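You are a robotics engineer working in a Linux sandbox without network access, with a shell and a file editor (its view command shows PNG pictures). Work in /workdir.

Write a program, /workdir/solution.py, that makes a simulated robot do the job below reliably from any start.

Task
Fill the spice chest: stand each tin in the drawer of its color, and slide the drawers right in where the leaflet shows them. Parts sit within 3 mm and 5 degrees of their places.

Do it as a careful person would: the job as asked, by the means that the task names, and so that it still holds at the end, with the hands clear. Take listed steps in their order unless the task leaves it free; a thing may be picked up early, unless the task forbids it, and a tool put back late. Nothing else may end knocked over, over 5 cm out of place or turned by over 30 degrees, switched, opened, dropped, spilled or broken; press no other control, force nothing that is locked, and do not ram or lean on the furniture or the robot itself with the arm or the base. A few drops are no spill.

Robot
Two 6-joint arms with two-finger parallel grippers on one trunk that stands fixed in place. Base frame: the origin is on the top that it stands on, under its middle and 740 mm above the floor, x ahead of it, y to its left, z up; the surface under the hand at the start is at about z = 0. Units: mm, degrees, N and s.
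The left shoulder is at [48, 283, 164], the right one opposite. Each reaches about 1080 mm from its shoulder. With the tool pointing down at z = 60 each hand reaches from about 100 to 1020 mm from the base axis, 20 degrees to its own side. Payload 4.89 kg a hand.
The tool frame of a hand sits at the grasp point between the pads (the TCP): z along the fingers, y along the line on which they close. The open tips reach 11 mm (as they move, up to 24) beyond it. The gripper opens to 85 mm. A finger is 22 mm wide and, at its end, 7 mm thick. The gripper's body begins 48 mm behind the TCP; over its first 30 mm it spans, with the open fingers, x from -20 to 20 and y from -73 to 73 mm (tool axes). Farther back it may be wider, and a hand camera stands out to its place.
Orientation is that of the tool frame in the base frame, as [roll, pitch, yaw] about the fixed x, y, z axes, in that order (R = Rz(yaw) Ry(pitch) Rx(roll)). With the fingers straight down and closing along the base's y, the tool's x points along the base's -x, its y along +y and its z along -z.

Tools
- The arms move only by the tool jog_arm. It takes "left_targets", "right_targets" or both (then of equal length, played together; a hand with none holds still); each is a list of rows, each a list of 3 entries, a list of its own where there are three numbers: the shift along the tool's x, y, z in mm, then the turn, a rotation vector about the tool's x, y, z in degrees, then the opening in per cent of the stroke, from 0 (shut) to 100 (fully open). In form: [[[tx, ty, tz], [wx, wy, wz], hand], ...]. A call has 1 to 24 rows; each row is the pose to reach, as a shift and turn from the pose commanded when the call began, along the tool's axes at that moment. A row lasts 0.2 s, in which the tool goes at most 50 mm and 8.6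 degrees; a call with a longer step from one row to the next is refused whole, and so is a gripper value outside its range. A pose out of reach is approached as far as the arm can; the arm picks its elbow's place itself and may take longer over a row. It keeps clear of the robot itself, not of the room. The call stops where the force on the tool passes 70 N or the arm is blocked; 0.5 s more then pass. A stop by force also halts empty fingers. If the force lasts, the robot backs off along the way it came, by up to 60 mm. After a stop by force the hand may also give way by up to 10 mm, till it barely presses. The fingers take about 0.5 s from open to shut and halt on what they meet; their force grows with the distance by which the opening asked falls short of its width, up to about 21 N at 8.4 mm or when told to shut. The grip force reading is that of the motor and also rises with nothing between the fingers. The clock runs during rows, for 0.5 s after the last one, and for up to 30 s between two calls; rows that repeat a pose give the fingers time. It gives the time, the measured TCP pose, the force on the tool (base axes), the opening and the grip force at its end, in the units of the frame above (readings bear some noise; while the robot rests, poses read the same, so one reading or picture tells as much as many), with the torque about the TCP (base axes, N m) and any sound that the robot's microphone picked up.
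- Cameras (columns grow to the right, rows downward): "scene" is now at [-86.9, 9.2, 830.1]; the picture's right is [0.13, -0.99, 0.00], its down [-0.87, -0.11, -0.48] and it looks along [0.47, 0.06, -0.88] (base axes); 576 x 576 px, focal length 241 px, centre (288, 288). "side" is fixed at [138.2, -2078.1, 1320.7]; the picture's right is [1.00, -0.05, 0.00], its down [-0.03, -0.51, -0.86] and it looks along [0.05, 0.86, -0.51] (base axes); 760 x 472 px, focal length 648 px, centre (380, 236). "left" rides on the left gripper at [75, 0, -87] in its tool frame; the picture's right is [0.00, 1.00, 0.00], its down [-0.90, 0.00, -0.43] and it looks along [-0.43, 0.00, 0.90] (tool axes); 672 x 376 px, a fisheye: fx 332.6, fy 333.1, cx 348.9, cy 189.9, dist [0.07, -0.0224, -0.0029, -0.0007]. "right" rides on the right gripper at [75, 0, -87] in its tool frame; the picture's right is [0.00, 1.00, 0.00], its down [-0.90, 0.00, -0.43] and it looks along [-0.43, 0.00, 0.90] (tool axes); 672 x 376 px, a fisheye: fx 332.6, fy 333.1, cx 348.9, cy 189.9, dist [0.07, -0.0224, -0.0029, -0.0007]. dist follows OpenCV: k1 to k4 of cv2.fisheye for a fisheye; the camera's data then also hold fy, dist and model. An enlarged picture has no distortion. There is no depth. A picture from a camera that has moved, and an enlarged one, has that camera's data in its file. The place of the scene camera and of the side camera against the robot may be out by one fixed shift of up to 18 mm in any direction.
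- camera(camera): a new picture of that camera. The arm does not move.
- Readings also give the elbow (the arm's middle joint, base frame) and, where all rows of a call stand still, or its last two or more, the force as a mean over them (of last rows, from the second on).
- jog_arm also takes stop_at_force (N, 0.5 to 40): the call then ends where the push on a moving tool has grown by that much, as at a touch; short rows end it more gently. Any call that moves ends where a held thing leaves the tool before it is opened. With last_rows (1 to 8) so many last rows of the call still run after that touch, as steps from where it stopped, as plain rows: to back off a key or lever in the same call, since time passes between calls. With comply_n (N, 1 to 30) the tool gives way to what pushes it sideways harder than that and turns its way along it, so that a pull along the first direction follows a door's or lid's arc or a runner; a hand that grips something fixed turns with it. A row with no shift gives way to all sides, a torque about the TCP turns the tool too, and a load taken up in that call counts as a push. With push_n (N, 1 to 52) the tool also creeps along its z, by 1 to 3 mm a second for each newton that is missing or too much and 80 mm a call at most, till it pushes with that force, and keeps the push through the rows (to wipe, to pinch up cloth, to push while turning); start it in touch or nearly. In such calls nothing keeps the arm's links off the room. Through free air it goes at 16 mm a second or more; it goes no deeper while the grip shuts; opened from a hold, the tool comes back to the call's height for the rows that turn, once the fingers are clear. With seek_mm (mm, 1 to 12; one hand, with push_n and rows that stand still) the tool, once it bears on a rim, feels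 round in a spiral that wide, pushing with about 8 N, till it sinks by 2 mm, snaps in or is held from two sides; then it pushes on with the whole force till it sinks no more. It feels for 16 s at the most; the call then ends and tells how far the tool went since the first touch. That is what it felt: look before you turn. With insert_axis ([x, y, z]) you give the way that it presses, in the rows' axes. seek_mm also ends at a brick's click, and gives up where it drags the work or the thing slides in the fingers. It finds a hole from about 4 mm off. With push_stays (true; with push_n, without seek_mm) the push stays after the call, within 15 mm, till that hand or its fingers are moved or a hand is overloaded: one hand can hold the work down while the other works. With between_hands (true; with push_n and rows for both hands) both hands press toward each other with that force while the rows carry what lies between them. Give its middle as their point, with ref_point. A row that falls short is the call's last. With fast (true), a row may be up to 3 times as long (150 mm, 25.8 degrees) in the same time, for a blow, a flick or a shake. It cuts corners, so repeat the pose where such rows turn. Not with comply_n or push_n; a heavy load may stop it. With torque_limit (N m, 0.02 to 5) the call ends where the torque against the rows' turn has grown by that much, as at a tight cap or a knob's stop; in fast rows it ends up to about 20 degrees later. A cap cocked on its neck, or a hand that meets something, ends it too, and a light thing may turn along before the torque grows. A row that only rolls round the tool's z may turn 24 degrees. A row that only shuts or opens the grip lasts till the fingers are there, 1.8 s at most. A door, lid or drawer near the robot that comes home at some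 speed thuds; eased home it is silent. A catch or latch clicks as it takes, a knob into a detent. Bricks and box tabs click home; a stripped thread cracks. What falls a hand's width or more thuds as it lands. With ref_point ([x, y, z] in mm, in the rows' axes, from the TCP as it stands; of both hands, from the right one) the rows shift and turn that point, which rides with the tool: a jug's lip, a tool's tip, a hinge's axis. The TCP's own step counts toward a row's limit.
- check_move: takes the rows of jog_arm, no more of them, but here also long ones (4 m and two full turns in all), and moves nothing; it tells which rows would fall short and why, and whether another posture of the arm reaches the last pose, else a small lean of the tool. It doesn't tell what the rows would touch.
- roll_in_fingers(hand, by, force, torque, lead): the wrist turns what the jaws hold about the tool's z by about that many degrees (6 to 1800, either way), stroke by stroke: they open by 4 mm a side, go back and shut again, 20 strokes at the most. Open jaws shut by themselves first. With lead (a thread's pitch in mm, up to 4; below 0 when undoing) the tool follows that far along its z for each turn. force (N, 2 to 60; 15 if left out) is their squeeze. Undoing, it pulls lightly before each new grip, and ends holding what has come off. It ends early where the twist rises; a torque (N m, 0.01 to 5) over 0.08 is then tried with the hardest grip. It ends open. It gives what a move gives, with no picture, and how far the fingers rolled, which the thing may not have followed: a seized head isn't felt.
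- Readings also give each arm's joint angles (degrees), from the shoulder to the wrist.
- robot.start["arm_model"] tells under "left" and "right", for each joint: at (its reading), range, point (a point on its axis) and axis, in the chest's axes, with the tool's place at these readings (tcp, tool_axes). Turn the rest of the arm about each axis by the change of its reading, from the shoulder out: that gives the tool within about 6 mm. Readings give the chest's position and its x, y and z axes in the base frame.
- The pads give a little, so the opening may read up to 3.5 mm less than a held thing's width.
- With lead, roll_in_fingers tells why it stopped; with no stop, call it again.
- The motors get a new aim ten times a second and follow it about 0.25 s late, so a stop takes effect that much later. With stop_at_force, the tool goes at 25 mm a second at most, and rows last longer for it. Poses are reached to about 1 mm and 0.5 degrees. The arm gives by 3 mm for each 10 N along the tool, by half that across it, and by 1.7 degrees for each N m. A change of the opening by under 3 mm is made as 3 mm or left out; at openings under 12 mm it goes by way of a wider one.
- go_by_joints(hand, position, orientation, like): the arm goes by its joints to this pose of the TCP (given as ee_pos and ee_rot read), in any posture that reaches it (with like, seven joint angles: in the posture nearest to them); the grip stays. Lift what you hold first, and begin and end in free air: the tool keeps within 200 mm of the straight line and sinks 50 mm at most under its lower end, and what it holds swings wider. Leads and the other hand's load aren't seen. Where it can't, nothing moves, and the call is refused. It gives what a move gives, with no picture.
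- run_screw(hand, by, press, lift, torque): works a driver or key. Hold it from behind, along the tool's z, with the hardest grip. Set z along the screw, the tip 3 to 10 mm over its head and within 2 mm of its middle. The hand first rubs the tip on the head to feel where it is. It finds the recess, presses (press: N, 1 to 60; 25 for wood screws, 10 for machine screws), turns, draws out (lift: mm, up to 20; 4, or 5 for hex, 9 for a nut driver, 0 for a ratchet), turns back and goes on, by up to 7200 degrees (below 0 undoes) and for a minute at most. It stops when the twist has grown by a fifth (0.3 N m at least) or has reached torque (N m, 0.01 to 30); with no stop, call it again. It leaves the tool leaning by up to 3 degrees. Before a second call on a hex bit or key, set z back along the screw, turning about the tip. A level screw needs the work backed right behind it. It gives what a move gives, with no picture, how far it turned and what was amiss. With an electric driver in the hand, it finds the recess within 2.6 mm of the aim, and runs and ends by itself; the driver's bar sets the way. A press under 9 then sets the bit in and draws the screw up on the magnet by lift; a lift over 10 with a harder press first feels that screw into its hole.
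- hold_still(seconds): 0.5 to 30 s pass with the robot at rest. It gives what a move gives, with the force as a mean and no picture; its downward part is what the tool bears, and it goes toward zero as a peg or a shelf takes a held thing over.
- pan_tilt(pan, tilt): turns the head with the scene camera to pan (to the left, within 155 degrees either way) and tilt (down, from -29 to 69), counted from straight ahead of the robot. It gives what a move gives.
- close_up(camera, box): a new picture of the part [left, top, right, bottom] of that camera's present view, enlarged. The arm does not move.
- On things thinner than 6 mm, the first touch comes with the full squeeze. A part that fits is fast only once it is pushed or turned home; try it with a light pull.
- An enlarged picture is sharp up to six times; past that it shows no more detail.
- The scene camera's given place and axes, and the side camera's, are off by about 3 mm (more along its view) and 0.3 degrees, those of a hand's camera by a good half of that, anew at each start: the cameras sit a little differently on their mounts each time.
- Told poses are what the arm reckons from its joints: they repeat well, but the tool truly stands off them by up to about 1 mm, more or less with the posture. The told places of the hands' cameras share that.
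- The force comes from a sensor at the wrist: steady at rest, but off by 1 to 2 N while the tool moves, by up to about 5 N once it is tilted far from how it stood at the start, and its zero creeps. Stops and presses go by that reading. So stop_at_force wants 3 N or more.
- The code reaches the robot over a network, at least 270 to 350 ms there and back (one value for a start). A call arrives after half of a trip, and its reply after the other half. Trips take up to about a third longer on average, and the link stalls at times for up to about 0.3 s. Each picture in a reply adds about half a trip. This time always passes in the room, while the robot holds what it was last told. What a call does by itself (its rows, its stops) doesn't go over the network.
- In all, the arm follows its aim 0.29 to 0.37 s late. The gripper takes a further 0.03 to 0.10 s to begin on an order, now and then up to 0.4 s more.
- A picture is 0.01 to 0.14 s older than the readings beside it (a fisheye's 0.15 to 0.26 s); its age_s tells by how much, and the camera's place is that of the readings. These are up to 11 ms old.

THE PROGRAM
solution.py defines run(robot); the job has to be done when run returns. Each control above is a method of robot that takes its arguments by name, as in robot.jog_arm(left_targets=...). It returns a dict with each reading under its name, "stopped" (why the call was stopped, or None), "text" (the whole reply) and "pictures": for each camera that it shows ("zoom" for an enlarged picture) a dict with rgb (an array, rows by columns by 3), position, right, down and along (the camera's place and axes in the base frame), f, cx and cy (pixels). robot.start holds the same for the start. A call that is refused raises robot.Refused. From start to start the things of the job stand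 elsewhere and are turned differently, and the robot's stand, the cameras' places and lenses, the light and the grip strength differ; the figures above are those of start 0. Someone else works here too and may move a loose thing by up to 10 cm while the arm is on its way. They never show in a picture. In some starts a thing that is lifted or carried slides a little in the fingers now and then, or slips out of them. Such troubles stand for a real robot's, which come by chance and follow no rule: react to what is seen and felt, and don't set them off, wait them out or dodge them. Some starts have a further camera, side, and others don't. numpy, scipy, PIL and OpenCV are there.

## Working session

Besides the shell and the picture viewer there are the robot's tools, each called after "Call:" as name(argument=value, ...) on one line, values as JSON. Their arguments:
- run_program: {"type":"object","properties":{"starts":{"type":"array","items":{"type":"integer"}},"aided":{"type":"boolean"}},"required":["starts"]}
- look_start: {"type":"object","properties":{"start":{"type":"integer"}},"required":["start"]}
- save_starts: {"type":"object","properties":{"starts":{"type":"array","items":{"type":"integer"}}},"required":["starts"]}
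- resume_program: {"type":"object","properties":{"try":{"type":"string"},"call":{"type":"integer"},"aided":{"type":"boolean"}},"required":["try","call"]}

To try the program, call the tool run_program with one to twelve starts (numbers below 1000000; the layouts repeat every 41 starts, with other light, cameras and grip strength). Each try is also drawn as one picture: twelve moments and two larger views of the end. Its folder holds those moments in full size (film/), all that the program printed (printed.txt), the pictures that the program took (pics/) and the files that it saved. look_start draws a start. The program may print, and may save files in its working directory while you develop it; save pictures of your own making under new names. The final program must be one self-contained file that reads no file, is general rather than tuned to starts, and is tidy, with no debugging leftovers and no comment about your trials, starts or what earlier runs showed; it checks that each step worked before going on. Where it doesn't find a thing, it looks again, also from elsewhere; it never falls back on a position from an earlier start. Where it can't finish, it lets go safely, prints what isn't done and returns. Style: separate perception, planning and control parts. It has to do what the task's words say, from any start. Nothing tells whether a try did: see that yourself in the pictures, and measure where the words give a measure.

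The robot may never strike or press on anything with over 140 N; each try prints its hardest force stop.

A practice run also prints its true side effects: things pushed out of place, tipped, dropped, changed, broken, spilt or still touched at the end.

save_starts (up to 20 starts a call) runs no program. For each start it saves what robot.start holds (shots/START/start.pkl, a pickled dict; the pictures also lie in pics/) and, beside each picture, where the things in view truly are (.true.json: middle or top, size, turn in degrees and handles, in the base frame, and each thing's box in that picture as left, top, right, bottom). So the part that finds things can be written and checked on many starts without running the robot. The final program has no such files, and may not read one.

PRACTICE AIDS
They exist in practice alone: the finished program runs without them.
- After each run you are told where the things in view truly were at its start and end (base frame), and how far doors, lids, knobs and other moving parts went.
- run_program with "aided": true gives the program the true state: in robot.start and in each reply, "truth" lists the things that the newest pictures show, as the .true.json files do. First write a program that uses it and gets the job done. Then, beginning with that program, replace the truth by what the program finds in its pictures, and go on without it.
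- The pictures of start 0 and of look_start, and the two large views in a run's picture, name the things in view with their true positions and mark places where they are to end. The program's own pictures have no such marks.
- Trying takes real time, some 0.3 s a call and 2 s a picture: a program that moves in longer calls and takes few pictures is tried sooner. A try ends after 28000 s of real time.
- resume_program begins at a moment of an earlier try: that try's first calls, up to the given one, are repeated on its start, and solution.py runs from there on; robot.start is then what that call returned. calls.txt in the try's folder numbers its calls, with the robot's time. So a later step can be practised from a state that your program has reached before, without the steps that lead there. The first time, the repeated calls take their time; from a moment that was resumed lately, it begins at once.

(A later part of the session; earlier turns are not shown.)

```bash
cd /workdir; cat src/60_control.py src/70_job.py
```

```text
# ======================================================================================
# Control
# ======================================================================================

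class Trouble(Exception):
    """A step did not go as planned."""


class Driver:
    """Moves the arms, works the grippers and takes the pictures."""

    MAX_ROWS, TURN_STEP = 24, 7.6

    def __init__(self, robot):
        self.robot, self.reading = robot, robot.start
        self.asked = {hand: self.opening(hand) for hand in ARMS}

    def pose(self, hand):
        rot = Rotation.from_euler("xyz", self.reading[f"{hand}_ee_rot"], degrees=True).as_matrix()
        return frame(rot, self.reading[f"{hand}_ee_pos"])

    def opening(self, hand):
        return float(np.clip(self.reading[f"{hand}_gripper_width"], 0, FULL_OPENING))

    def force(self, hand):
        return np.array(self.reading[f"{hand}_ft_force"])

    def balls(self, hand):
        return ARMS[hand].balls(self.pose(hand), self.opening(hand))

    def _jog(self, hand, poses, **guards):
        """Plays up to 24 poses and tells why the call was stopped, if it was."""
        back, percent = inverse(self.pose(hand)), 100 * self.asked[hand] / FULL_OPENING
        rows = [[step[:3, 3].tolist(), turn_vector(step[:3, :3]).tolist(), float(percent)]
                for step in back @ np.asarray(poses)]
        try:
            self.reading = self.robot.jog_arm(**{f"{hand}_targets": rows}, **guards)
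        except self.robot.Refused as refusal:
            return f"the call was refused ({refusal})"
        return self.reading["stopped"]

    def _rows(self, leg, step):
        """Poses for the rows of one leg, easing in and out."""
        need = max(leg.length / step, leg.angle / self.TURN_STEP, 0.01)
        for count in itertools.count(1):
            from_end = np.minimum(np.arange(count), np.arange(count)[::-1])
            speed = np.minimum(1, 0.35 + 0.4 * from_end)
            if speed.sum() >= need:
                return list(leg.at(np.cumsum(speed) / speed.sum()))

    def follow(self, hand, path, step=44.0, **guards):
        """Goes along the legs with `step` mm a row; tells why it stopped short, if it did."""
        calls = [[]]
        for leg in path:
            rows = self._rows(leg, step)
            if calls[-1] and len(calls[-1]) + len(rows) > self.MAX_ROWS:
                calls.append([])
            for row in rows:
                if len(calls[-1]) == self.MAX_ROWS:
                    calls.append([])
                calls[-1].append(row)
        for rows in calls:
            stopped = self._jog(hand, rows, **guards)
            distance, angle = apart(self.pose(hand), rows[-1])
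            if stopped or distance > 6 or angle > 3:
                return stopped or "the arm fell short"
        return None

    def move(self, hand, goal, step=44.0, **guards):
        return self.follow(hand, [Leg(self.pose(hand), goal)], step, **guards)

    def set_opening(self, hand, opening):
        opening = float(np.clip(opening, 0, FULL_OPENING))
        if opening != self.asked[hand]:
            self.asked[hand] = opening
            self._jog(hand, [self.pose(hand)] * 2)

    def close_up(self, hand, box):
        return self.robot.close_up(camera=hand, box=[int(v) for v in box])["pictures"]["zoom"]


# ======================================================================================
# The job
# ======================================================================================

WIDE_BOX, NEAR_BOX = (124, 0, 574, 250), (149, 20, 549, 376)
HOME_WITHIN = 1.8
# How far a tin may stand off the middle of its tray; each new attempt is judged a little more mildly.
FIRST_PLAY, MORE_PLAY = 1.4, 0.4
MOVES_PER_COLOUR, ROUNDS = 16, 2


@contextlib.contextmanager
def reporting(subject):
    """Tells of a trouble and lets the job go on."""
    try:
        yield
    except Trouble as trouble:
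        print(f"{subject}: {trouble}.")


class Job:
    """Looks, plans one move, makes it, checks it, and so on until the chest is full."""

    def __init__(self, robot):
        self.driver, self.scene = Driver(robot), Scene()
        self.cameras = {hand: Camera(inverse(self.driver.pose(hand)) @ told_pose(robot.start["pictures"][hand]))
                        for hand in ARMS}
        self.hand, self.grip = "right", None
        self.mishaps, self.play = [], FIRST_PLAY

    @property
    def tool(self):
        return self.driver.pose(self.hand)

    def planner(self, under_way=True):
        if self.scene.held:
            self.scene.put(self.scene.held, self.tool @ inverse(self.grip.tool))
        return Planner(self.scene, self.hand, self.grip, 0.0 if under_way else 2.0, self.mishaps)

    def next_move(self, colour):
        return (self.planner(under_way=False).next_move(colour, self.play)
                or self.planner().next_move(colour, self.play))

    # ----- going about

    def room(self, hand):
        scene, other_arm = self.scene, self.driver.balls(OTHER[hand])
        if scene.room_origin is None:
            return FreeRoom(ARMS[hand], UNSEEN_WORK, unseen_surroundings(self.driver.balls("left")), other_arm)
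        things = scene.hulls(scene.moving(scene.held, None) if scene.held else {})
        return FreeRoom(ARMS[hand], things, surroundings(scene.room_origin), other_arm)

    def path_to(self, goal, hand=None):
        hand, plan = hand or self.hand, self.planner()
        load = plan.load(plan.group(self.scene.held), self.tool) if self.scene.held else None
        return self.room(hand).route(self.driver.pose(hand), goal, self.driver.opening(hand), load)

    def travel(self, goal, hand=None):
        path = self.path_to(goal, hand)
        if path is None:
            raise Trouble("there is no free way for the arm")
        self.follow(path, hand, step=30 if self.scene.held else 44)

    def follow(self, path, hand=None, **how):
        stopped = self.driver.follow(hand or self.hand, path, **how)
        self.check_grip()
        if stopped:
            raise Trouble(f"the arm was stopped on its way: {stopped}")

    def go(self, *poses, step=25, **guards):
        self.follow(Leg.chain(self.tool, *poses), step=step, **guards)

    def feel_to(self, pose, step, force):
        """Goes gently toward a pose until something is touched; tells how much of the way is left."""
        way = unit((pose - self.tool)[:3, 3])
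        self.driver.move(self.hand, pose, step, stop_at_force=force)
        self.check_grip()
        return (pose - self.tool)[:3, 3] @ way

    def check_grip(self):
        held = self.scene.held
        if held and self.driver.opening(self.hand) < max(self.grip.width - 8, 2):
            self.let_go(self.grip.width + 18)
            self.lose(held)
            raise Trouble(f"the {held.name} slipped out of the fingers")

    def let_go(self, opening):
        self.planner()
        self.scene.held = self.grip = None
        self.driver.set_opening(self.hand, opening)

    def lose(self, thing):
        """Notes that a thing lies somewhere below where it was."""
        self.scene.put(thing, shifted(thing.pose, min(0, 45 - thing.middle[2]) * Z))
        for each in self.scene.moving(thing, None):
            each.lost = True

    def use(self, hand):
        """Parks the arm that is out if the other one is wanted."""
        if hand != self.hand:
            self.travel(PARKED[self.hand])
            self.hand = hand
        if self.cameras[hand].board_tone is None:
            self.survey([self.scene.chest.pose[1, 3]])

    def leave_the_start(self):
        """Draws both hands straight back from under the shelf, and parks the left arm."""
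        for hand in ARMS:
            self.driver.set_opening(hand, FULL_OPENING)
        for hand in sorted(ARMS, key=lambda hand: self.driver.pose(hand)[0, 3]):
            pose = self.driver.pose(hand)
            alone = FreeRoom(ARMS[hand], NOTHING, NOTHING, self.driver.balls(OTHER[hand]))
            for x in range(230, int(pose[0, 3]), 20):
                path = Leg.chain(pose, shifted(pose, (x - pose[0, 3]) * X))
                if alone.clearance(path[0].end, FULL_OPENING) > -10 and alone.allows(path, FULL_OPENING):
                    self.follow(path, hand)
                    break
        if self.path_to(PARKED["left"], "left") is None:
            self.travel(PARKED["right"], "right")
        self.travel(PARKED["left"], "left")

    # ----- looking

    def view(self, box, masked=None):
        """A picture from where the hand is, with the robot and the `masked` thing left out."""
        balls = [MAST] + [self.driver.balls(hand) for hand in ARMS]
        if masked:
            balls.append([(*apply(self.tool @ inverse(self.grip.tool), masked.shape.middle), masked.shape.size)])
        return View(self.driver.close_up(self.hand, box), self.cameras[self.hand], np.concatenate(balls))

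    def look(self, *focus):
        """Measures these things, and what the hand holds, from where the hand is."""
        view, held = self.view(NEAR_BOX), self.scene.held
        if held:
            self.scene.put(held, view.tool @ inverse(self.grip.tool))
        self.scene.update([view], (*focus, held))
        if held:
            self.grip = Grasp(inverse(held.pose) @ view.tool, self.grip.width)

    def survey(self, ys, x=215, z=352):
        """Looks down on the top from a row of places; a hand's first pictures also set up its camera."""
        camera, views = self.cameras[self.hand], []
        if not self.scene.held:
            self.driver.set_opening(self.hand, FULL_OPENING)
        for y in ys:
            path = next(filter(None, (self.path_to(pointing_down(x + ahead, y, z - ahead / 2))
                                      for ahead in (0, 40, -40, 80))), None)
            if path:
                self.follow(path)
                views.append(self.view(WIDE_BOX, masked=self.scene.held))
        if views and camera.board_tone is None:
            camera.offset, camera.board_tone = find_eye_offset(views), find_board_tone(views)
        if views:
            self.planner()
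            self.scene.update(views)

    def find(self, things):
        """Looks for lost things near where they were, then all over; tells whether all are found."""
        def lost():
            return [thing for thing in (self.scene.board, self.scene.chest, *things) if thing.lost]

        for thing in lost():
            if thing.lost and thing.pose is not None:
                x, y, _ = thing.middle
                with reporting("Looking"):
                    self.survey([y - 45, y + 45], x=np.clip(x + 20, 190, 330), z=260)
        for turn_number, (x, z) in enumerate(((215, 352), (215, 352), (300, 270), (170, 280))):
            if not lost():
                break
            with reporting("Looking"):
                if turn_number and not self.scene.held:
                    self.travel(PARKED[self.hand])
                    self.hand = OTHER[self.hand]
                self.survey(60 + ARMS[self.hand].side * np.array([240, 80, -80, -270]), x, z)
        for thing in lost():
            print(f"The {thing.name} was not found.")
        return not lost()

    def inspect_bay(self, colour):
        """Measures the chest, and the drawer if it is there, from close before the bay."""
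        self.driver.set_opening(self.hand, FULL_OPENING)
        self.travel(self.scene.bay(colour) @ pointing_down(-25, 0, 115))
        self.look(self.scene.chest, *[self.scene.drawers[colour]] * (self.scene.way_left(colour) is not None))

    # ----- the moves

    def fetch(self, move):
        """Picks the thing up, unless it turns out to lie otherwise than the move was planned for."""
        thing, grasp, planned = move.thing, move.grasp, move.thing.pose
        way = self.planner().way_to_take(thing, self.hand, grasp)
        if way is None:
            return
        self.driver.set_opening(self.hand, way.opening)
        self.travel(slid(way.poses[-1], -HOVER * Z))
        group, load = self.planner().group(thing), self.load_of(thing)
        self.look(*group)
        plan = self.planner()
        if thing.lost or not close(planned, thing.pose, 9, 7) or self.load_of(thing) not in (load, "centred"):
            return
        way = plan.way_to_take(thing, self.hand, grasp)
        if way is None or not plan.way_to_deliver(move):
            return
        tool = way.poses[-1]
        self.driver.set_opening(self.hand, way.opening)
        self.go(slid(tool, -(HOVER - 10) * Z))
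        if self.feel_to(tool, step=4, force=6) > 4:
            self.back_off()
            raise Trouble(f"the fingers met something on their way down to the {thing.name}")
        self.driver.set_opening(self.hand, 0)
        if not -5 < self.driver.opening(self.hand) - grasp.width < 3:
            self.driver.set_opening(self.hand, way.opening)
            self.back_off()
            raise Trouble(f"the fingers did not close on the {thing.name} as they should")
        self.scene.held, self.grip = thing, grasp.as_taken(inverse(thing.pose) @ self.tool)
        self.go(*way.poses[1::-1])

    def load_of(self, thing):
        """Whether a thing is empty, or has a tin in it that is centred or off centre."""
        if not self.scene.riders(thing):
            return "empty"
        return "off centre" if self.scene.off_centre(thing.colour) > self.play else "centred"

    def back_off(self):
        self.go(slid(self.tool, -HOVER * Z))

    def deliver(self, move):
        """Brings the held thing to its goal, measuring both at two stops on the way in."""
        self.travel(self.fresh_way(move).poses[0])
        planned, anchors = move.target, [move.anchor] if move.anchor else []
        self.look(*anchors)
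        way = self.fresh_way(move)
        if not close(planned, move.target, 9, 7):
            return
        above = shifted(way.poses[1], 45 * Z)
        self.go(above)
        try:
            if self.feel_to(way.poses[1], step=5, force=6) > 2.5:
                raise Trouble(f"the {move.thing.name} met something on its way down")
            self.look()
            way = self.fresh_way(move)
            self.go(way.poses[1])
            height = self.touch_down(way.poses[2])
            if move.anchor is self.scene.chest:
                self.slide_in(*(shifted(pose, (height + 1.4) * Z) for pose in way.poses[2:]))
        except Trouble:
            self.go(way.poses[1], above, step=10)
            raise
        self.let_go(way.opening)
        self.play += MORE_PLAY * (move.anchor in self.scene.parts)
        self.back_off()
        self.look(*self.planner().group(move.thing), *anchors)

    def touch_down(self, pose):
        """Lowers the held thing until it bears on something; tells how far above the pose that is."""
        height = self.feel_to(shifted(pose, -OVERSHOOT * Z), step=2.5, force=4) - OVERSHOOT
        if height > 3:
            raise Trouble(f"the {self.scene.held.name} did not come down as far as it should")
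        return height

    def slide_in(self, mouth, inside):
        """Lifts the held drawer just off the ledge and takes it into its bay as far as the fingers go."""
        self.go(mouth)
        if self.feel_to(inside, step=2.5, force=6) > 5:
            self.go(mouth, step=10)
            raise Trouble(f"the {self.scene.held.name} did not go in")
        self.feel_to(shifted(self.tool, -2 * Z), step=2.5, force=4)

    def fresh_way(self, move):
        move.grasp = self.grip
        way = None if move.anchor and move.anchor.lost else self.planner().way_to_deliver(move)
        if way is None:
            raise Trouble(f"the {move.thing.name} cannot go where it was meant to")
        return way

    def push_home(self, push):
        way = self.planner().way_to_push(push)
        self.driver.set_opening(self.hand, 0)
        self.travel(way.poses[0])
        if self.feel_to(way.poses[1], step=5, force=6) > 2.5:
            self.back_off()
            raise Trouble(f"the fingers met something before the {push.thing.name}")
        short = self.feel_to(way.poses[2], step=2.5, force=5)
        bay = self.scene.bay(push.thing.colour)
        self.scene.put(push.thing, slid(bay, -max(short - OVERSHOOT, 0) * X))
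        self.go(shifted(self.tool, -10 * bay[:3, 0]), shifted(self.tool, -10 * bay[:3, 0] + HOVER * Z))
        self.inspect_bay(push.thing.colour)

    def make(self, move):
        """Makes a move, and keeps in mind where the hand was to go if that goes wrong."""
        with reporting(move.thing.name.capitalize()):
            self.use(move.hand)
            if isinstance(move, Push):
                with self.aiming_at(self.planner().way_to_push(move).poses[-1]):
                    self.push_home(move)
                return
            if not self.scene.held:
                with self.aiming_at(move.thing.pose @ move.grasp.tool):
                    if move.anchor is self.scene.chest:
                        self.inspect_bay(move.thing.colour)
                    self.fetch(move)
            if self.scene.held:
                with self.aiming_at(move.target @ self.grip.tool):
                    self.deliver(move)

    @contextlib.contextmanager
    def aiming_at(self, tool):
        try:
            yield
        except Trouble:
            self.mishaps.append((self.hand, tool))
            raise

    # ----- the whole

    def done(self, colour):
        left = self.scene.way_left(colour)
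        return (self.scene.loaded(colour) and not self.scene.drawers[colour].lost
                and left is not None and left < HOME_WITHIN)

    def fill(self, colour):
        """Makes moves until the drawer of this colour is filled and in, or none is left to try."""
        self.mishaps, self.play = [], FIRST_PLAY
        pair = [self.scene.drawers[colour], self.scene.tins[colour]]
        for _ in range(MOVES_PER_COLOUR):
            if self.done(colour):
                return
            move = self.find(pair) and self.next_move(colour)
            if not move:
                print(f"No way was found to go on with the {colour} drawer.")
                return
            self.make(move)
            if move.thing not in pair:
                self.find([move.thing])

    def set_down(self):
        """Puts down what the hand holds: in a free place or, failing that, right where it is."""
        for _ in range(5):
            move = self.scene.held and self.planner().put_aside(self.scene.held)
            if move:
                self.make(move)
        if self.scene.held:
            self.feel_to(shifted(self.tool, -self.tool[2, 3] * Z), step=5, force=5)
            self.let_go(self.grip.width + 10)
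            self.back_off()

    def check_chest(self):
        """Takes the hand clear of the chest and looks over all drawers that are in."""
        self.driver.set_opening(self.hand, FULL_OPENING)
        self.travel(self.scene.chest.pose @ pointing_down(-20, 0, 190))
        self.look(*self.scene.riders(self.scene.chest))

    def run(self):
        self.leave_the_start()
        self.find(self.scene.parts)
        if self.scene.chest.lost:
            raise Trouble("the chest was not found")
        for _ in range(ROUNDS):
            for colour in LEAFLET:
                self.fill(colour)
                self.set_down()
            self.check_chest()
            if all(map(self.done, LEAFLET)):
                break
        self.travel(self.scene.chest.pose @ pointing_down(-80, 0, 330))


def run(robot):
    job = Job(robot)
    with reporting("Gave up"):
        job.run()
    open_steps = [colour for colour in LEAFLET if not job.done(colour)]
    print(f"Not done: {', '.join(open_steps)}." if open_steps else "All five drawers are filled and in.")
```

```bash
cd /workdir; cat src/30_views.py
```

```text
# ======================================================================================
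# Perception: pictures, and fitting a shape to them
# ======================================================================================

def ramp(values, none, full):
    return np.clip((values - none) / (full - none), 0, 1)


@dataclass
class Camera:
    """A hand's camera: its told place on the tool, how far it truly sits from that place (in
    its own axes), and the board's colour as it sees it."""

    mount: np.ndarray
    offset: np.ndarray = field(default_factory=lambda: np.zeros(3))
    board_tone: np.ndarray = None


def told_pose(picture):
    axes = np.array([picture["right"], picture["down"], picture["along"]], float).T
    return frame(Rotation.from_matrix(axes).as_matrix(), picture["position"])


class View:
    """An enlarged picture with the place that it was taken from."""

    def __init__(self, picture, camera, robot_balls):
        self.camera, self.told = camera, told_pose(picture)
        self.rot, self.tool = self.told[:3, :3], self.told @ inverse(camera.mount)
        self.focal = float(picture["f"])
        self.centre = np.array([picture["cx"], picture["cy"]], float) - 0.5
        self.light = cv2.GaussianBlur(picture["rgb"].astype(np.float32), (0, 0), 0.9) + 10
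        self.tone = np.log(self.light)
        self.open = self._open_pixels(robot_balls)
        self._likeness = {}

    @property
    def eye(self):
        return self.told[:3, 3] + self.rot @ self.camera.offset

    def likeness(self, colour):
        """How much each pixel has this colour, from 0 to 1.

        Colours are judged against the board's, which takes out the light and the camera's cast.
        """
        if not self._likeness:
            tone = cv2.GaussianBlur(self.tone, (0, 0), 0.8) - self.camera.board_tone
            red, green, blue = tone.transpose(2, 0, 1)
            warm = 0.62 * (red - green) - 0.78 * (blue - green)
            pink = 0.78 * (red - green) + 0.62 * (blue - green)
            pale = ramp(np.abs(pink), 0.08, 0.04) * ramp(green, -1.3, -0.9)
            self._likeness = {
                "red": ramp(pink, 0.18, 0.34),
                "yellow": ramp(warm, 0.1, 0.4) * ramp(pink, -0.02, -0.12),
                "blue": ramp(warm, -0.4, -0.58),
                "green": ramp(green - red, 0.1, 0.3) * ramp(pink, -0.08, -0.2) * ramp(warm, -0.55, -0.45),
                "cream": ramp(warm, -0.03, -0.13) * ramp(warm, -0.38, -0.3) * pale,
                "wood": ramp(warm, 0.08, 0.22) * ramp(pink, 0, 0.04) * ramp(pink, 0.26, 0.18),
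                "board": ramp(np.abs(warm), 0.16, 0.1) * pale}
        return self._likeness[colour]

    def _open_pixels(self, balls):
        """1 where the robot itself is not in the picture."""
        mask = np.ones(self.tone.shape[:2], np.uint8)
        way = balls[:, :3] - self.eye
        distance = np.linalg.norm(way, axis=1)
        seen = (way @ self.rot[:, 2] > 0.3 * distance) & (distance > 1.5 * balls[:, 3])
        a = unit(np.cross(way[seen], self.rot[:, 1]))
        b = unit(np.cross(way[seen], a))
        angles = np.arange(12)[:, None, None] * np.pi / 6
        rims = balls[seen, :3] + 1.15 * balls[seen, 3:] * (np.cos(angles) * a + np.sin(angles) * b)
        for rim in self.project(rims).transpose(1, 0, 2):
            cv2.fillConvexPoly(mask, np.clip(rim, -5000, 5000).astype(np.int32), 0)
        mask[:3], mask[-3:], mask[:, :3], mask[:, -3:] = 0, 0, 0, 0
        return mask.astype(np.float32)

    def unmasked(self):
        """The same view, taking the robot as part of the picture."""
        view = copy.copy(self)
        view.open = np.pad(np.ones(np.subtract(self.open.shape, 6), np.float32), 3)
        return view

    def project(self, points):
        local = (points - self.eye) @ self.rot
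        return local[..., :2] * (self.focal / np.maximum(local[..., 2:], 1.0)) + self.centre

    def rays(self, pixels):
        flat = (np.asarray(pixels, float) - self.centre) / self.focal
        return np.concatenate([flat, np.ones(flat.shape[:-1] + (1,))], -1) @ self.rot.T

    def pixel_size(self, point):
        return max((point - self.eye) @ self.rot[:, 2], 1.0) / self.focal

    def may_show(self, centre, size):
        half = np.array(self.open.shape[::-1]) / 2
        return np.all(np.abs(self.project(centre) - half) < half + 0.8 * size / self.pixel_size(centre))

    @staticmethod
    def read(image, pixels):
        """Image values at any array of pixel places; 0 outside."""
        count = pixels.size // 2
        places = np.zeros((count // 1024 + 1, 1024, 2), np.float32)
        places.reshape(-1, 2)[:count] = pixels.reshape(-1, 2)
        values = cv2.remap(image, places, None, cv2.INTER_LINEAR)
        return values.reshape(-1, *image.shape[2:])[:count].reshape(pixels.shape[:-1] + image.shape[2:])

    def at(self, image, points):
        return self.read(image, self.project(points))


def edges_facing(shape, eye):
    """The edge points that the shape turns to an eye, all in the shape's own frame.

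    Gives their places, the directions across and along each edge as seen from the eye, and
    which of them lie on the outline.
    """
    sight = unit(eye - shape.spine)
    faces_a, faces_b = dot(shape.normal_a, sight) > 0, dot(shape.normal_b, sight) > 0
    across = np.cross(shape.tangent, sight)
    index = np.flatnonzero(np.where(shape.outer, faces_a | faces_b, faces_a & faces_b)
                           & (dot(across, across) > 0.07))
    corner = shape.normal_a + shape.normal_b
    clear = shape.spine + (shape.radius[:, None] + 0.15) * corner
    index = index[~shape.boxes.sight(eye, clear[index])[0]]
    corner, clear, across = corner[index], clear[index], unit(across[index])
    across *= np.where(dot(across, corner) < 0, -1, 1)[:, None]
    outline = (faces_a ^ faces_b)[index]
    points = shape.spine[index] + shape.radius[index, None] * np.where(outline[:, None], across, unit(corner))
    outline[outline] = ~shape.boxes.sight(eye, (clear + across)[outline])[1]
    return points, across, shape.tangent[index], outline


def visible_edges(shape, pose, view, screens):
    """Those edge points that the view shows past the robot and the `screens`, in the base frame."""
    points, across, along, outline = edges_facing(shape, apply(inverse(pose), view.eye))
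    points, rot = apply(pose, points), pose[:3, :3].T
    keep = view.at(view.open, points) > 0.99
    keep[keep] = ~screens.sight(view.eye, points[keep] + 4 * unit(view.eye - points[keep]))[0]
    return points[keep], across[keep] @ rot, along[keep] @ rot, outline[keep]


def edge_offsets(view, points, across, along, reach, likeness=None):
    """Looks across each edge point, within `reach`, for where the picture has that edge.

    Gives the offsets and how clear the edges are, from 0 to 1. With `likeness`, only edges
    count at which the thing's colour ends.
    """
    pixel = view.pixel_size(points.mean(0))
    reach = max(reach, 2.5 * pixel)
    step = max(0.6 * pixel, reach / 12)
    count, side = int(np.ceil(reach / step)), max(2, round(2.0 / step))
    offsets = np.arange(-count - side, count + side + 1) * step
    middle = view.project(points)
    pixels = (middle[:, None, None]
              + offsets[:, None, None] * (view.project(points + across) - middle)[:, None, None]
              + np.array([-1.0, 0, 1])[:, None] * (view.project(points + along) - middle)[:, None, None])
    light = view.read(view.light, pixels).mean(2)
    light /= light.mean(1, keepdims=True) + 1
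    inner = slice(side, -side)
    change = np.linalg.norm(np.roll(light, -1, 1) - np.roll(light, 1, 1), axis=2)[:, inner]
    free = view.read(view.open, pixels[:, :, 1]) > 0.99
    change *= (np.roll(free, 2, 1) & np.roll(free, -2, 1))[:, inner]
    response = np.sqrt(change)
    if likeness is not None:
        total = np.cumsum(view.read(likeness, pixels).mean(2), 1)
        drop = (2 * total[:, inner] - total[:, :-2 * side] - total[:, 2 * side:]) / side
        response *= np.clip(drop, 0, 1)
    response *= np.exp(-0.5 * (offsets[inner] / reach) ** 2)
    rows = np.arange(len(points))
    best = response.argmax(1)
    inside = (best > 0) & (best < 2 * count)
    best = np.clip(best, 1, 2 * count - 1)
    before, peak, after = (change[rows, best + k] for k in (-1, 0, 1))
    fine = np.clip(0.5 * (before - after) / np.minimum(before - 2 * peak + after, -1e-6), -1, 1)
    return (best - count + fine) * step, inside * np.clip(response[rows, best] / 0.4, 0, 1) ** 2


@dataclass
class Company:
    """What else is about: boxes that may hide a thing, and those of them that share its colour."""

    screens: Boxes = NOTHING
    kin: Boxes = NOTHING

    def before(self, centre, size, view):
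        """The screens that may come between the camera and a ball round the thing."""
        line = np.linspace(centre, view.eye, 14)
        return self.screens.where(self.screens.distances(line).min(0) < size + 20)

    def other_colour(self, view, points, across):
        """Which outline points have another colour beyond them."""
        return ~self.kin.sight(view.eye, points + 3 * across)[1]


FREE = (60, 60, 60, 40, 40, 40)
NO_TURN = (60, 60, 60, 0.002, 0.002, 0.002)
ON_ITS_BASE = (60, 60, 0.002, 0.002, 0.002, 40)
NUDGED = (1, 1, 0.002, 0.002, 0.002, 0.1)
BETWEEN_PADS = (0.6, 0.6, 0.3, 0.15, 0.15, 0.8)
SLIDING = (3, 3, 0.3, 0.15, 0.15, 3)
ROUGH = (6, 6, 4, 3)


def fit(shape, pose, views, company, colour=None, rough=(), fine=(2.2, 1.6, 1.2, 1.0),
        freedom=FREE, axes=np.eye(3)):
    """Moves the shape until its edges lie on those in the views.

    The `rough` rounds use the outline of the colour alone, the `fine` ones all edges; each
    number is a round's reach. `freedom` tells how far the pose may be off: along the `axes`
    in mm, then about them in degrees.
    """
    centre = apply(pose, shape.middle)
    views = [view for view in views if view.may_show(centre, shape.size)]
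    screens = [company.before(centre, shape.size, view) for view in views]
    springs = np.kron(np.eye(2), axes) / (np.array(freedom) * (1, 1, 1, *[np.pi / 180] * 3))
    stiffness = springs @ springs.T
    moved = np.zeros(6)
    for reach, by_colour in [(r, True) for r in rough] + [(r, False) for r in fine]:
        centre, rows = apply(pose, shape.middle), []
        for view, screen in zip(views, screens):
            points, across, along, outline = visible_edges(shape, pose, view, screen)
            if by_colour:
                outline &= company.other_colour(view, points, across)
                points, across, along = points[outline], across[outline], along[outline]
            if len(points) < 8:
                continue
            offsets, clear = edge_offsets(view, points, across, along, reach,
                                          view.likeness(colour) if by_colour else None)
            doubt = 0.3 + 0.003 * np.linalg.norm(centre - view.eye) + 0.3 * view.pixel_size(centre)
            rows.append(np.column_stack([across, np.cross(points - centre, across), offsets,
                                         clear / doubt ** 2]))
        if not rows:
            continue
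        rows = np.concatenate(rows)
        slope, offsets, step = rows[:, :6], rows[:, 6], np.zeros(6)
        for softness in (1.0, 0.5, 0.3, 0.3):
            weight = rows[:, 7] / (1 + ((offsets - slope @ step) / (softness * reach)) ** 2)
            normal = (slope.T * weight) @ slope
            damping = 1e-3 * np.diag(np.diag(normal))
            step = np.linalg.solve(normal + stiffness + damping,
                                   slope.T @ (weight * offsets) - stiffness @ moved)
        moved += step
        rot = turn(np.degrees(step[3:]))
        pose = frame(rot, centre + step[:3] - rot @ centre) @ pose
    return pose


def best_shift(shape, pose, views, company, shifts):
    """The pose after that one of the shifts which lays the most of its edges on those in the views."""
    centre, votes = apply(pose, shape.middle), np.zeros(len(shifts))
    for view in [view for view in views if view.may_show(centre, shape.size)]:
        points, across, *_ = visible_edges(shape, pose, view, company.before(centre, shape.size, view))
        points, across = points[::2] + shifts[:, None], across[::2] * max(0.6, view.pixel_size(centre))
        change = view.at(view.tone, points + across) - view.at(view.tone, points - across)
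        votes += (np.minimum(np.linalg.norm(change, axis=2), 0.4) * view.at(view.open, points)).sum(1)
    return shifted(pose, shifts[votes.argmax()])


def agreement(shape, pose, views, company, colour):
    """How well the views bear out the pose, from 0 to 1, and how much of the thing they show.

    The second figure is about 1 where the best view shows the whole outline.
    """
    centre, total, weights = apply(pose, shape.middle), 0.0, []
    for view in [view for view in views if view.may_show(centre, shape.size)]:
        screens = company.before(centre, shape.size, view)
        points, across, along, outline = visible_edges(shape, pose, view, screens)
        if outline.sum() < 8:
            continue
        pixel = view.pixel_size(centre)
        offsets, clear = edge_offsets(view, points, across, along, 1.5)
        slack = 0.25 + 0.5 * pixel + shape.size / 200
        on_edge = np.mean(np.sqrt(clear) * np.exp(-0.5 * (offsets / slack) ** 2))
        points, across, likeness = points[outline], across[outline], view.likeness(colour)
        inside, outside = (view.at(likeness, points + s * (1.2 + 1.5 * pixel) * across) for s in (-1, 1))
        stands_out = np.mean(inside - 0.7 * outside * company.other_colour(view, points, across))
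        weights.append(outline.sum() * shape.spacing / shape.girth)
        total += weights[-1] * (0.72 * on_edge + 0.28 * stands_out)
    return (total / sum(weights), max(weights)) if weights else (0.0, 0.0)


def lid_vote(pose, views, company):
    """Above 0 if a tin's lettering, on its lid and high on its ends, is where the pose has it."""
    lid = lattice(np.arange(-18, 19), np.arange(-11, 12), [TIN_HEIGHT])
    band = lattice([TIN_LENGTH / 2], np.arange(-13, 14), np.arange(24, 33))
    faces = [(Z, lid, None), (-Z, None, lid * (1, 1, 0))]
    faces += [(s * X, band * (s, 1, 1), band * (s, 1, -1) + TIN_HEIGHT * Z) for s in (-1, 1)]

    def ink(view, points):
        if points is None:
            return 0.08
        points = apply(pose, points)
        points = points[(view.at(view.open, points) > 0.99) & ~company.screens.sight(view.eye, points)[0]]
        tones = view.at(view.tone, points).mean(1)
        return np.percentile(np.abs(tones - np.median(tones)), 92) if len(points) > 150 else np.nan

    vote = 0.0
    for view, (normal, lettered, blank) in itertools.product(views, faces):
        facing = unit(apply(inverse(pose), view.eye) - TIN.middle) @ normal
        if facing > 0.3:
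            vote += facing * np.nan_to_num(np.clip((ink(view, lettered) - ink(view, blank)) / 0.06, -1, 1))
    return vote


def find_eye_offset(views):
    """Where the camera truly sits, in its own axes, from how it sees the open fingers."""
    shifts, offsets = lattice(*[np.arange(-5.6, 5.7, 0.7)] * 2, np.arange(-9, 9.1, 1.5)), []
    for view in map(View.unmasked, views):
        pads = best_shift(PADS, view.tool, [view], Company(), shifts @ view.rot.T)
        pads = fit(PADS, pads, [view], Company(), fine=(1, 0.7, 0.7), freedom=NO_TURN)
        offsets.append((view.tool - pads)[:3, 3] @ view.rot)
    return views[0].camera.offset + np.median(offsets, 0)


def find_board_tone(views):
    """The board's colour: that of the brighter half of the top in front of the robot."""
    points = lattice(np.arange(180, 460, 8), np.arange(-400, 500, 8), [BOARD_THICKNESS])
    tones = np.concatenate([view.at(view.tone, points)[view.at(view.open, points) > 0.99] for view in views])
    return np.median(tones[tones[:, 1] > np.percentile(tones[:, 1], 55)], 0)


def find_board(views):
    """The board's pose: the rectangle of its size that holds the most of its colour."""
    cell, best = 5.0, (-np.inf, None)
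    grid = lattice(np.arange(0, 750, cell), np.arange(-700, 800, cell), [BOARD_THICKNESS])
    for yaw in range(-12, 13, 3):
        points = grid @ turn(yaw * Z).T
        seen = np.array([view.at(view.open, points) for view in views])
        votes = np.array([2 * view.at(view.likeness("board"), points) - 1 for view in views])
        votes = ((votes * seen).sum(0) / np.maximum(seen.sum(0), 1)).reshape(150, -1)
        size = tuple(int(side / cell) + 1 for side in (BOARD.high - BOARD.low)[1::-1])
        sums = cv2.boxFilter(votes + 0.3, -1, size, borderType=cv2.BORDER_CONSTANT).ravel()
        if sums.max() > best[0]:
            best = (sums.max(), frame(turn(yaw * Z), points[sums.argmax()] * (1, 1, 0)))
    return fit(BOARD, best[1], views, Company(), "board", rough=(20, 20, 10, 5, 3), fine=(),
               freedom=ON_ITS_BASE)
```

```bash
cd /workdir; cat src/35_finding.py
```

```text
# ======================================================================================
# Perception: finding things
# ======================================================================================

# Levels of agreement between a pose and the pictures.
STILL_THERE, FOUND, SURE = 0.5, 0.58, 0.74


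def spun(ups, step, span=360):
    """Rotations that bring each of a thing's own directions upward, at every heading."""
    return [turn(yaw * Z) @ least_turn(unit(np.asarray(up, float)), Z)
            for up in ups for yaw in np.arange(0, span, step)]


def leaning(count):
    """Upward directions of a thing that stands, or leans over an edge."""
    return [Z] + [turn(a * Z) @ turn(19 * X) @ Z for a in np.arange(count) * 360 / count]


def all_round(count):
    """Directions spread evenly over the sphere."""
    z, angle = np.linspace(-1, 1, 2 * count + 1)[1::2], np.arange(count) * np.pi * (3 - 5 ** 0.5)
    return np.column_stack([np.sqrt(1 - z * z) * np.cos(angle), np.sqrt(1 - z * z) * np.sin(angle), z])


# For each shape the turns that it is likely to have, then all that it can have.
TURNS = {TIN: (spun(leaning(6) + [X, Y], 15, 180), spun([u for u in all_round(70) if u[2] > 0], 15, 180)),
         DRAWER: (spun(leaning(6), 15), spun(all_round(50), 18)),
         FULL_DRAWER: (spun(leaning(6), 15), spun(all_round(50), 18)),
         CHEST: ([turn(yaw * Z) for yaw in range(-15, 16, 5)], spun([Z], 6))}


def silhouette(view, boxes):
    mask = np.zeros(view.open.shape, np.uint8)
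    for centre, axes, half in zip(boxes.centre, boxes.axes, boxes.half):
        corners = centre + (half * lattice(*[(-1, 1)] * 3)) @ axes.T
        if ((corners - view.eye) @ view.rot[:, 2]).min() > 5:
            outline = cv2.convexHull(np.clip(view.project(corners), -5000, 5000).astype(np.int32))
            cv2.fillConvexPoly(mask, outline, 1)
    return mask > 0


@dataclass
class Patch:
    """A patch of one colour in a view: about where it is, its radius and its area."""

    view: View
    spot: np.ndarray
    radius: float
    area: float

    def rank(self):
        """Low for a large patch that is seen from straight above."""
        return -self.area * unit(self.view.eye - self.spot)[2] ** 3

    def repeats(self, other):
        return self.view is other.view and np.linalg.norm(self.spot - other.spot) < 15


def patches(view, colour, explained, ground, lift=25.0):
    """Patches of the colour outside the `explained` boxes, placed `lift` above the `ground`."""
    mask = (view.likeness(colour) * view.open > 0.5) & ~silhouette(view, explained)
    mask = cv2.morphologyEx(mask.astype(np.uint8), cv2.MORPH_CLOSE, np.ones((3, 3)))
    mask = cv2.morphologyEx(mask, cv2.MORPH_OPEN, np.ones((5, 5)))
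    found = []
    for left, top, width, height, count in cv2.connectedComponentsWithStats(mask)[2][1:]:
        if count < 150:
            continue
        ray = unit(view.rays((left + width / 2, top + height / 2)))
        line = view.eye + np.arange(60, 900, 2)[:, None] * ray
        landed = (ground.distance(line) < lift) | (line[:, 2] < lift)
        if landed.any():
            spot = line[landed.argmax()]
            pixel = view.pixel_size(spot)
            found.append(Patch(view, spot, max(width, height) * pixel / 2, count * pixel ** 2))
    return found


def evidence(view, colour, scale, margin):
    """Reduced maps of a view: edges in six directions, then the colour and its absence."""
    def reduced(image):
        return cv2.resize(image, None, fx=scale, fy=scale, interpolation=cv2.INTER_AREA)

    tone, seen, likeness = reduced(view.tone), reduced(view.open), reduced(view.likeness(colour))
    down, right = np.gradient(tone, axis=(0, 1))
    slopes = [np.linalg.norm(np.cos(a) * right + np.sin(a) * down, axis=2) for a in np.arange(6) * np.pi / 6]
    maps = [cv2.dilate(ramp(slopes[k] - slopes[k - 3], 0, 0.1).astype(np.float32), np.ones((2, 2)))
            for k in range(6)] + [likeness, 1 - likeness]
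    unseen = [0.35] * 6 + [0.6, 0.85]
    return np.array([np.pad(cv2.GaussianBlur(image * seen + fill * (1 - seen), (0, 0), 0.6), margin,
                            constant_values=fill) for image, fill in zip(maps, unseen)], np.float32)


@functools.cache
def template(shape, direction):
    points, across, _, outline = edges_facing(shape, shape.middle + 300 * unit(np.array(direction)))
    return points[::2] - shape.middle, across[::2], outline[::2]


def guesses(shape, colour, patch, turns):
    """Slides the shape, in each of the turns, over a patch; gives the best distinct poses."""
    view, cell = patch.view, shape.size / 24
    scale = min(view.pixel_size(patch.spot) / cell, 1.0)
    play = int(np.clip(abs(patch.radius - 0.7 * shape.size) / cell + 6, 6, 24))
    margin = 60 + play
    windows = sliding_window_view(evidence(view, colour, scale, margin), (2 * play + 1,) * 2, axis=(1, 2))
    ranked = []
    for rot in turns:
        points, across, outline = template(shape, tuple(np.round(7 * unit(view.eye - patch.spot) @ rot)))
        pose = frame(rot, patch.spot - rot @ shape.middle)
        points = patch.spot + points @ rot.T
        middle = view.project(points)
        normal = unit(view.project(points + across @ rot.T) - middle)
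        middle = (middle + 0.5) * scale - 0.5
        direction = np.round(np.arctan2(normal[:, 1], normal[:, 0]) * 6 / np.pi).astype(int) % 6
        score = 0
        for layer, places in ((direction, middle), (6, (middle - 1.5 * normal)[outline]),
                              (7, (middle + 1.5 * normal)[outline])):
            column, row = np.clip(np.round(places).astype(int) + margin - play, 0,
                                  np.subtract(windows.shape[2:0:-1], 1)).T
            score = score + windows[layer, row, column].mean(0)
        row, column = np.unravel_index(score.argmax(), score.shape)
        shift = view.rot[:, :2] @ (column - play, row - play) * view.pixel_size(patch.spot) / scale
        ranked.append((score.max(), shifted(pose, shift)))
    best = []
    for score, pose in sorted(ranked, key=lambda entry: -entry[0]):
        if len(best) < 6 and not any(close(pose, other, 20, 25) for _, other in best):
            best.append((score, pose))
    return best


def identify(shapes, colour, patch, views, company, possible=lambda shape, pose: True):
    """Which of the shapes the patch is, and how it lies: (agreement, shape, pose)."""
    best = (0.0, None, None)
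    for stage in range(2):
        tried = [(score, shape, pose) for shape in shapes
                 for score, pose in guesses(shape, colour, patch, TURNS[shape][stage])]
        tried.sort(key=lambda entry: -entry[0])
        for score, shape, pose in tried[:10]:
            if score < tried[0][0] - (0.12 if best[0] > SURE else 0.3):
                break
            wide = shape.size / 10
            pose = fit(shape, pose, [patch.view], company, colour, rough=(wide, wide), fine=(),
                       freedom=(8, 8, 3, 10, 10, 20))
            pose = fit(shape, pose, views, company, colour, rough=ROUGH)
            quality, shown = agreement(shape, pose, views, company, colour)
            if shown > 0.6 and quality > best[0] and possible(shape, pose):
                best = (quality, shape, pose)
        if best[0] > SURE or best[0] < 0.25:
            break
    return best


@dataclass(eq=False)
class Thing:
    """`pose` is where it was last seen; it is `lost` while it is not known to be there."""

    name: str
    colour: str
    shape: Shape
    pose: np.ndarray = None
    lost: bool = True

    @property
    def middle(self):
        return apply(self.pose, self.shape.middle)


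class Scene:
    """What is known of the things, kept up to date from pictures."""

    def __init__(self):
        self.board, self.chest = Thing("board", "board", BOARD), Thing("chest", "wood", CHEST)
        self.tins = {colour: Thing(f"{colour} tin", colour, TIN) for colour in LEAFLET}
        self.drawers = {colour: Thing(f"{colour} drawer", colour, DRAWER) for colour in LEAFLET}
        self.parts = [*self.drawers.values(), *self.tins.values()]
        self.things = [self.board, self.chest, *self.parts]
        self.held = None
        self.room_origin = None

    # ----- how things stand to each other

    def bay(self, colour):
        """The pose of the drawer of this colour when it is right in."""
        return slid(self.chest.pose, BAYS[LEAFLET[colour]])

    def loaded(self, colour):
        tin, drawer = self.tins[colour], self.drawers[colour]
        if tin.pose is None or drawer.pose is None or tin is self.held:
            return False
        off = inverse(drawer.pose @ TIN_SEAT) @ tin.pose
        return bool(np.all(np.abs(off[:3, 3]) < (9, 6, 6)) and tilt(off) < 9 and abs(off[0, 0]) > 0.97)

    def off_centre(self, colour):
        """How far a tin stands from the middle of its drawer's tray."""
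        return apart(self.drawers[colour].pose @ TIN_SEAT, self.tins[colour].pose)[0]

    def way_left(self, colour):
        """How far the drawer has still to slide, or None if it does not lie in the mouth of its bay."""
        drawer = self.drawers[colour]
        if drawer.pose is None or drawer is self.held or self.chest.pose is None:
            return None
        off = inverse(self.bay(colour)) @ drawer.pose
        rear = apply(off, TRAY_LENGTH * X)
        inside = 3 < rear[0] < TRAY_LENGTH + 5 and np.all(np.abs(rear[1:]) < 5) and off[0, 0] > 0.98
        return -off[0, 3] if inside and off[2, 2] > 0.98 else None

    def riders(self, thing):
        """The things that move along with this one."""
        if thing is self.chest:
            return [rider for colour, drawer in self.drawers.items() if self.way_left(colour) is not None
                    for rider in (drawer, *self.riders(drawer))]
        return [self.tins[thing.colour]] if thing.shape is DRAWER and self.loaded(thing.colour) else []

    def carried(self):
        """The tins that stand in drawers and the drawers that lie in bays."""
        return [rider for thing in self.things for rider in self.riders(thing)]

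    def moving(self, thing, pose):
        """The poses of a thing and its riders if it goes to `pose`, or away (None)."""
        riders = self.riders(thing)
        step = None if pose is None or not riders else pose @ inverse(thing.pose)
        return {thing: pose, **{rider: None if step is None else step @ rider.pose for rider in riders}}

    def put(self, thing, pose):
        for each, new in self.moving(thing, pose).items():
            each.pose = new
        thing.lost = False

    def hulls(self, changes=()):
        poses = {thing: thing.pose for thing in self.things} | dict(changes)
        return Boxes.joined(thing.shape.hull.at(pose) for thing, pose in poses.items() if pose is not None)

    def company(self, colour, but):
        others = [thing for thing in self.things if not thing.lost and thing not in but]
        return Company(Boxes.joined(thing.shape.boxes.at(thing.pose) for thing in others),
                       Boxes.joined(thing.shape.hull.at(thing.pose) for thing in others
                                    if thing.colour == colour))

    def on_the_top(self, point):
        """Whether a point is where the parts can be: before the leaflet and short of the next job."""
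        if self.room_origin is None:
            return 100 < point[0] < 650 and abs(point[1]) < 500
        x, y = (point - self.room_origin)[:2]
        return point[0] > 20 and x < 190 and -570 < y < 640 and point[2] < 150

    # ----- following things in pictures

    def update(self, views, focus=()):
        """Checks the things that the views show and looks for those that are lost.

        The things in `focus` are measured anew; the others only if they are seen to have moved.
        """
        if self.board.lost:
            self._find_board(views)
        if not self.board.lost:
            self.board.pose = fit(BOARD, self.board.pose, views, self.company("board", but=[self.board]),
                                  fine=(4, 3, 2, 1.5), freedom=NUDGED)
        if self.chest.lost or self._follow(self.chest, views, self.chest in focus) < STILL_THERE:
            self._find_chest(views)
        if self.room_origin is None:
            return
        doubtful = {}
        for part in sorted(self.parts, key=lambda part: part is not self.held):
            if not part.lost and (part in focus or part is not self.held):
                quality = self._follow(part, views, part in focus)
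                if quality < (STILL_THERE if part in self.carried() else SURE) and part is not self.held:
                    doubtful[part] = quality
        for part in doubtful:
            part.lost = True
        for colour in LEAFLET:
            self._find_parts(colour, views, doubtful)
        for part, quality in doubtful.items():
            part.lost &= quality < STILL_THERE
        for colour in filter(self.loaded, LEAFLET):
            self._seat(self.tins[colour], self.drawers[colour])

    @staticmethod
    def _seat(tin, drawer):
        """Stands a tin that is in its drawer squarely on the floor of the tray."""
        off = inverse(drawer.pose @ TIN_SEAT) @ tin.pose
        tin.pose = drawer.pose @ TIN_SEAT @ frame(turn(180 * (off[0, 0] < 0) * Z),
                                                  np.clip(off[:3, 3], -TIN_PLAY, TIN_PLAY))

    def _find_board(self, views):
        pose = find_board(views)
        if agreement(BOARD, pose, views, Company(), "board")[0] > 0.35:
            self.put(self.board, pose)

    def _find_chest(self, views):
        self.chest.lost, company = True, self.company("wood", but=[self.chest])
        found = [patch for view in views for patch in patches(view, "wood", NOTHING, NOTHING, lift=90)
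                 if self.on_the_top(patch.spot) and 12000 < patch.area < 90000]
        for patch in sorted(found, key=Patch.rank)[:3]:
            quality, _, pose = identify([CHEST], "wood", patch, views, Company())
            if quality < 0.4:
                continue
            pose = frame(turn(heading(pose) * Z), (*pose[:2, 3], BOARD_THICKNESS))
            pose = best_shift(CHEST, pose, views, company, lattice(*[np.arange(-20, 21)] * 2, [0]))
            pose = fit(CHEST, pose, views, company, freedom=ON_ITS_BASE)
            if agreement(CHEST, pose, views, company, "wood")[0] > STILL_THERE:
                self.put(self.chest, pose)
                if self.room_origin is None:
                    self.room_origin = pose[:3, 3] * (1, 1, 0)
                return

    def _follow(self, thing, views, in_focus):
        """Fits a thing near where it was and tells how well that went; 1 if it is not in view.

        The less likely a change is, the better it has to explain the pictures.
        """
        shape, company = thing.shape, self.company(thing.colour, but=[thing])
        if agreement(shape, thing.pose, views, company, thing.colour)[1] < (0.16 if in_focus else 0.75):
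            return 1.0
        best, chosen = (-np.inf, 0.0), None
        for index, (handicap, pose) in enumerate(self._candidates(thing, views, company, in_focus)):
            quality = agreement(shape, pose, views, company, thing.colour)[0]
            if quality - handicap > best[0]:
                best, chosen = (quality - handicap, quality), pose if in_focus or index else thing.pose
            if best[1] > (0.88 if in_focus else SURE):
                break
        if best[1] > STILL_THERE:
            self.put(thing, chosen)
        return best[1]

    def _candidates(self, thing, views, company, in_focus):
        """Fitted poses with their handicaps: unmoved, slid and turned a little, then freely fitted."""
        shape, held, carried = thing.shape, thing is self.held, thing in self.carried()
        pivot, angles = thing.middle, (0,)
        if held:
            axes, freedom, pivot = views[0].tool[:3, [2, 0, 1]], BETWEEN_PADS, views[0].tool[:3, 3]
            angles += tuple(side * angle for angle in (4, 9, 15, 22, 30, 40, 50, 61, 73, 86) for side in (1, -1))
        elif carried or thing is self.chest:
            axes, freedom = thing.pose[:3, :3], ON_ITS_BASE
        else:
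            flat = np.abs(thing.pose[2, :3]).max() > 1 - 1e-6
            axes, freedom = np.eye(3), FREE if in_focus and not flat else ON_ITS_BASE
            angles += (7, -7, 15, -15)

        def snug(start):
            pose = fit(shape, start, views, company, freedom=freedom, axes=axes)
            return self._settled(thing, pose, views) if freedom is FREE else pose

        yield 0.0, snug(thing.pose)
        if held and shape is DRAWER:
            freedom = SLIDING
        for angle in angles:
            start = frame(turn(angle * axes[:, 2]), pivot) @ frame(pos=-pivot) @ thing.pose
            for reach in (3, 12):
                shifts = lattice(*[np.arange(-reach, reach + 1)] * 2, [0]) @ axes.T
                yield 0.02 + (reach + min(abs(angle), 30)) / 400, snug(best_shift(shape, start, views, company, shifts))
        if not (held or carried or thing is self.chest):
            pose = self._settled(thing, fit(shape, thing.pose, views, company, thing.colour, ROUGH), views)
            if self._rests(shape, pose, views, but=[thing, *self.riders(thing)]):
                yield 0.08, pose

    def _rests(self, shape, pose, views, but):
        """Whether a thing at this pose neither floats nor cuts into another."""
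        others = [thing for thing in self.things if not thing.lost and thing not in but]
        skin, boxes = apply(pose, shape.skin), shape.boxes.at(pose)
        gaps = [skin[:, 2].min()]
        for other in others:
            gaps += [other.shape.boxes.at(other.pose).distance(skin).min(),
                     boxes.distance(apply(other.pose, other.shape.skin)).min()]
        distance = min(np.linalg.norm(view.eye - skin.mean(0)) for view in views)
        return abs(min(gaps)) < 0.025 * distance and self.on_the_top(skin.mean(0))

    def _settled(self, thing, pose, views):
        """If the thing seems to lie flat on something, the best pose in which it does."""
        rot, middle = pose[:3, :3], apply(pose, thing.shape.middle)
        up = rot[:, np.abs(rot[2]).argmax()]
        up = up * np.sign(up[2])
        if up[2] < np.cos(np.radians(10)):
            return pose
        level = frame(pos=middle) @ frame(least_turn(up, Z)) @ frame(pos=-middle) @ pose
        foot = apply(level, thing.shape.corners)[:, 2].min()
        company = self.company(thing.colour, but=[thing, *self.riders(thing)])
        probes = middle * (1, 1, 0) + lattice((-8, 8), (-8, 8), foot + np.arange(9, -10, -0.1))
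        solid = probes[(company.screens.distance(probes) <= 0) | (probes[:, 2] <= 0), 2]
        if not len(solid) or solid.max() > foot + 8.9:
            return pose
        sight = min((view.eye - middle for view in views), key=np.linalg.norm)
        company = self.company(thing.colour, but=[thing])
        level = fit(thing.shape, shifted(level, (solid.max() + 0.05 - foot) * sight / sight[2]), views,
                    company, fine=(3, 2.2, 1.6, 1.2, 1.0), freedom=ON_ITS_BASE)
        free, flat = (agreement(thing.shape, p, views, company, thing.colour)[0] for p in (pose, level))
        return level if flat > free - 0.1 else pose

    def _find_parts(self, colour, views, doubtful):
        """Accounts for the patches of a colour that no known thing explains."""
        tin, drawer, tried = self.tins[colour], self.drawers[colour], []
        ground = self.hulls({part: None for part in self.parts})
        for _ in range(6):
            known = [part for part in self.parts if not part.lost and colour in (part.colour, "cream")]
            explained = Boxes.joined(part.shape.hull.at(part.pose).grown(6) for part in known)
            wanted = [part for part in (tin, drawer) if part.lost]
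            fresh = [patch for view in views for patch in patches(view, colour, explained, ground)
                     if self.on_the_top(patch.spot) and patch.area > (500 if wanted else 1400)
                     and not any(patch.repeats(other) for other in tried)]
            if not fresh:
                return
            tried.append(min(fresh, key=Patch.rank))
            candidates = [part for part in wanted or (tin, drawer) if part is not self.held]
            if candidates:
                self._account_for(tried[-1], views, candidates, doubtful)

    def _account_for(self, patch, views, candidates, doubtful):
        """Puts one of the candidates where the patch is, if that beats what is known of it."""
        colour = candidates[0].colour
        tin, drawer = self.tins[colour], self.drawers[colour]
        shapes = [part.shape for part in candidates]
        if drawer in candidates and tin is not self.held:
            shapes.append(FULL_DRAWER)
        company = self.company(colour, but=candidates)
        quality, shape, pose = identify(
            shapes, colour, patch, views, company,
            lambda shape, pose: self._rests(shape, pose, views, but=candidates + [tin] * (shape is FULL_DRAWER)))
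        part = tin if shape is TIN else drawer
        rival = doubtful.get(part, 0)
        if quality < max(FOUND if part.lost and rival < STILL_THERE else SURE, rival + 0.08):
            return
        if shape is TIN and lid_vote(pose, views, company) < 0:
            pose = pose @ frame(turn(180 * X), TIN_HEIGHT * Z)
        if shape is DRAWER and self.loaded(colour):
            tin.lost, tin.pose = True, None
        part.pose, part.lost = pose, False
        if shape is FULL_DRAWER:
            self.put(tin, pose @ TIN_SEAT)
        self.put(part, self._settled(part, pose, views))
```

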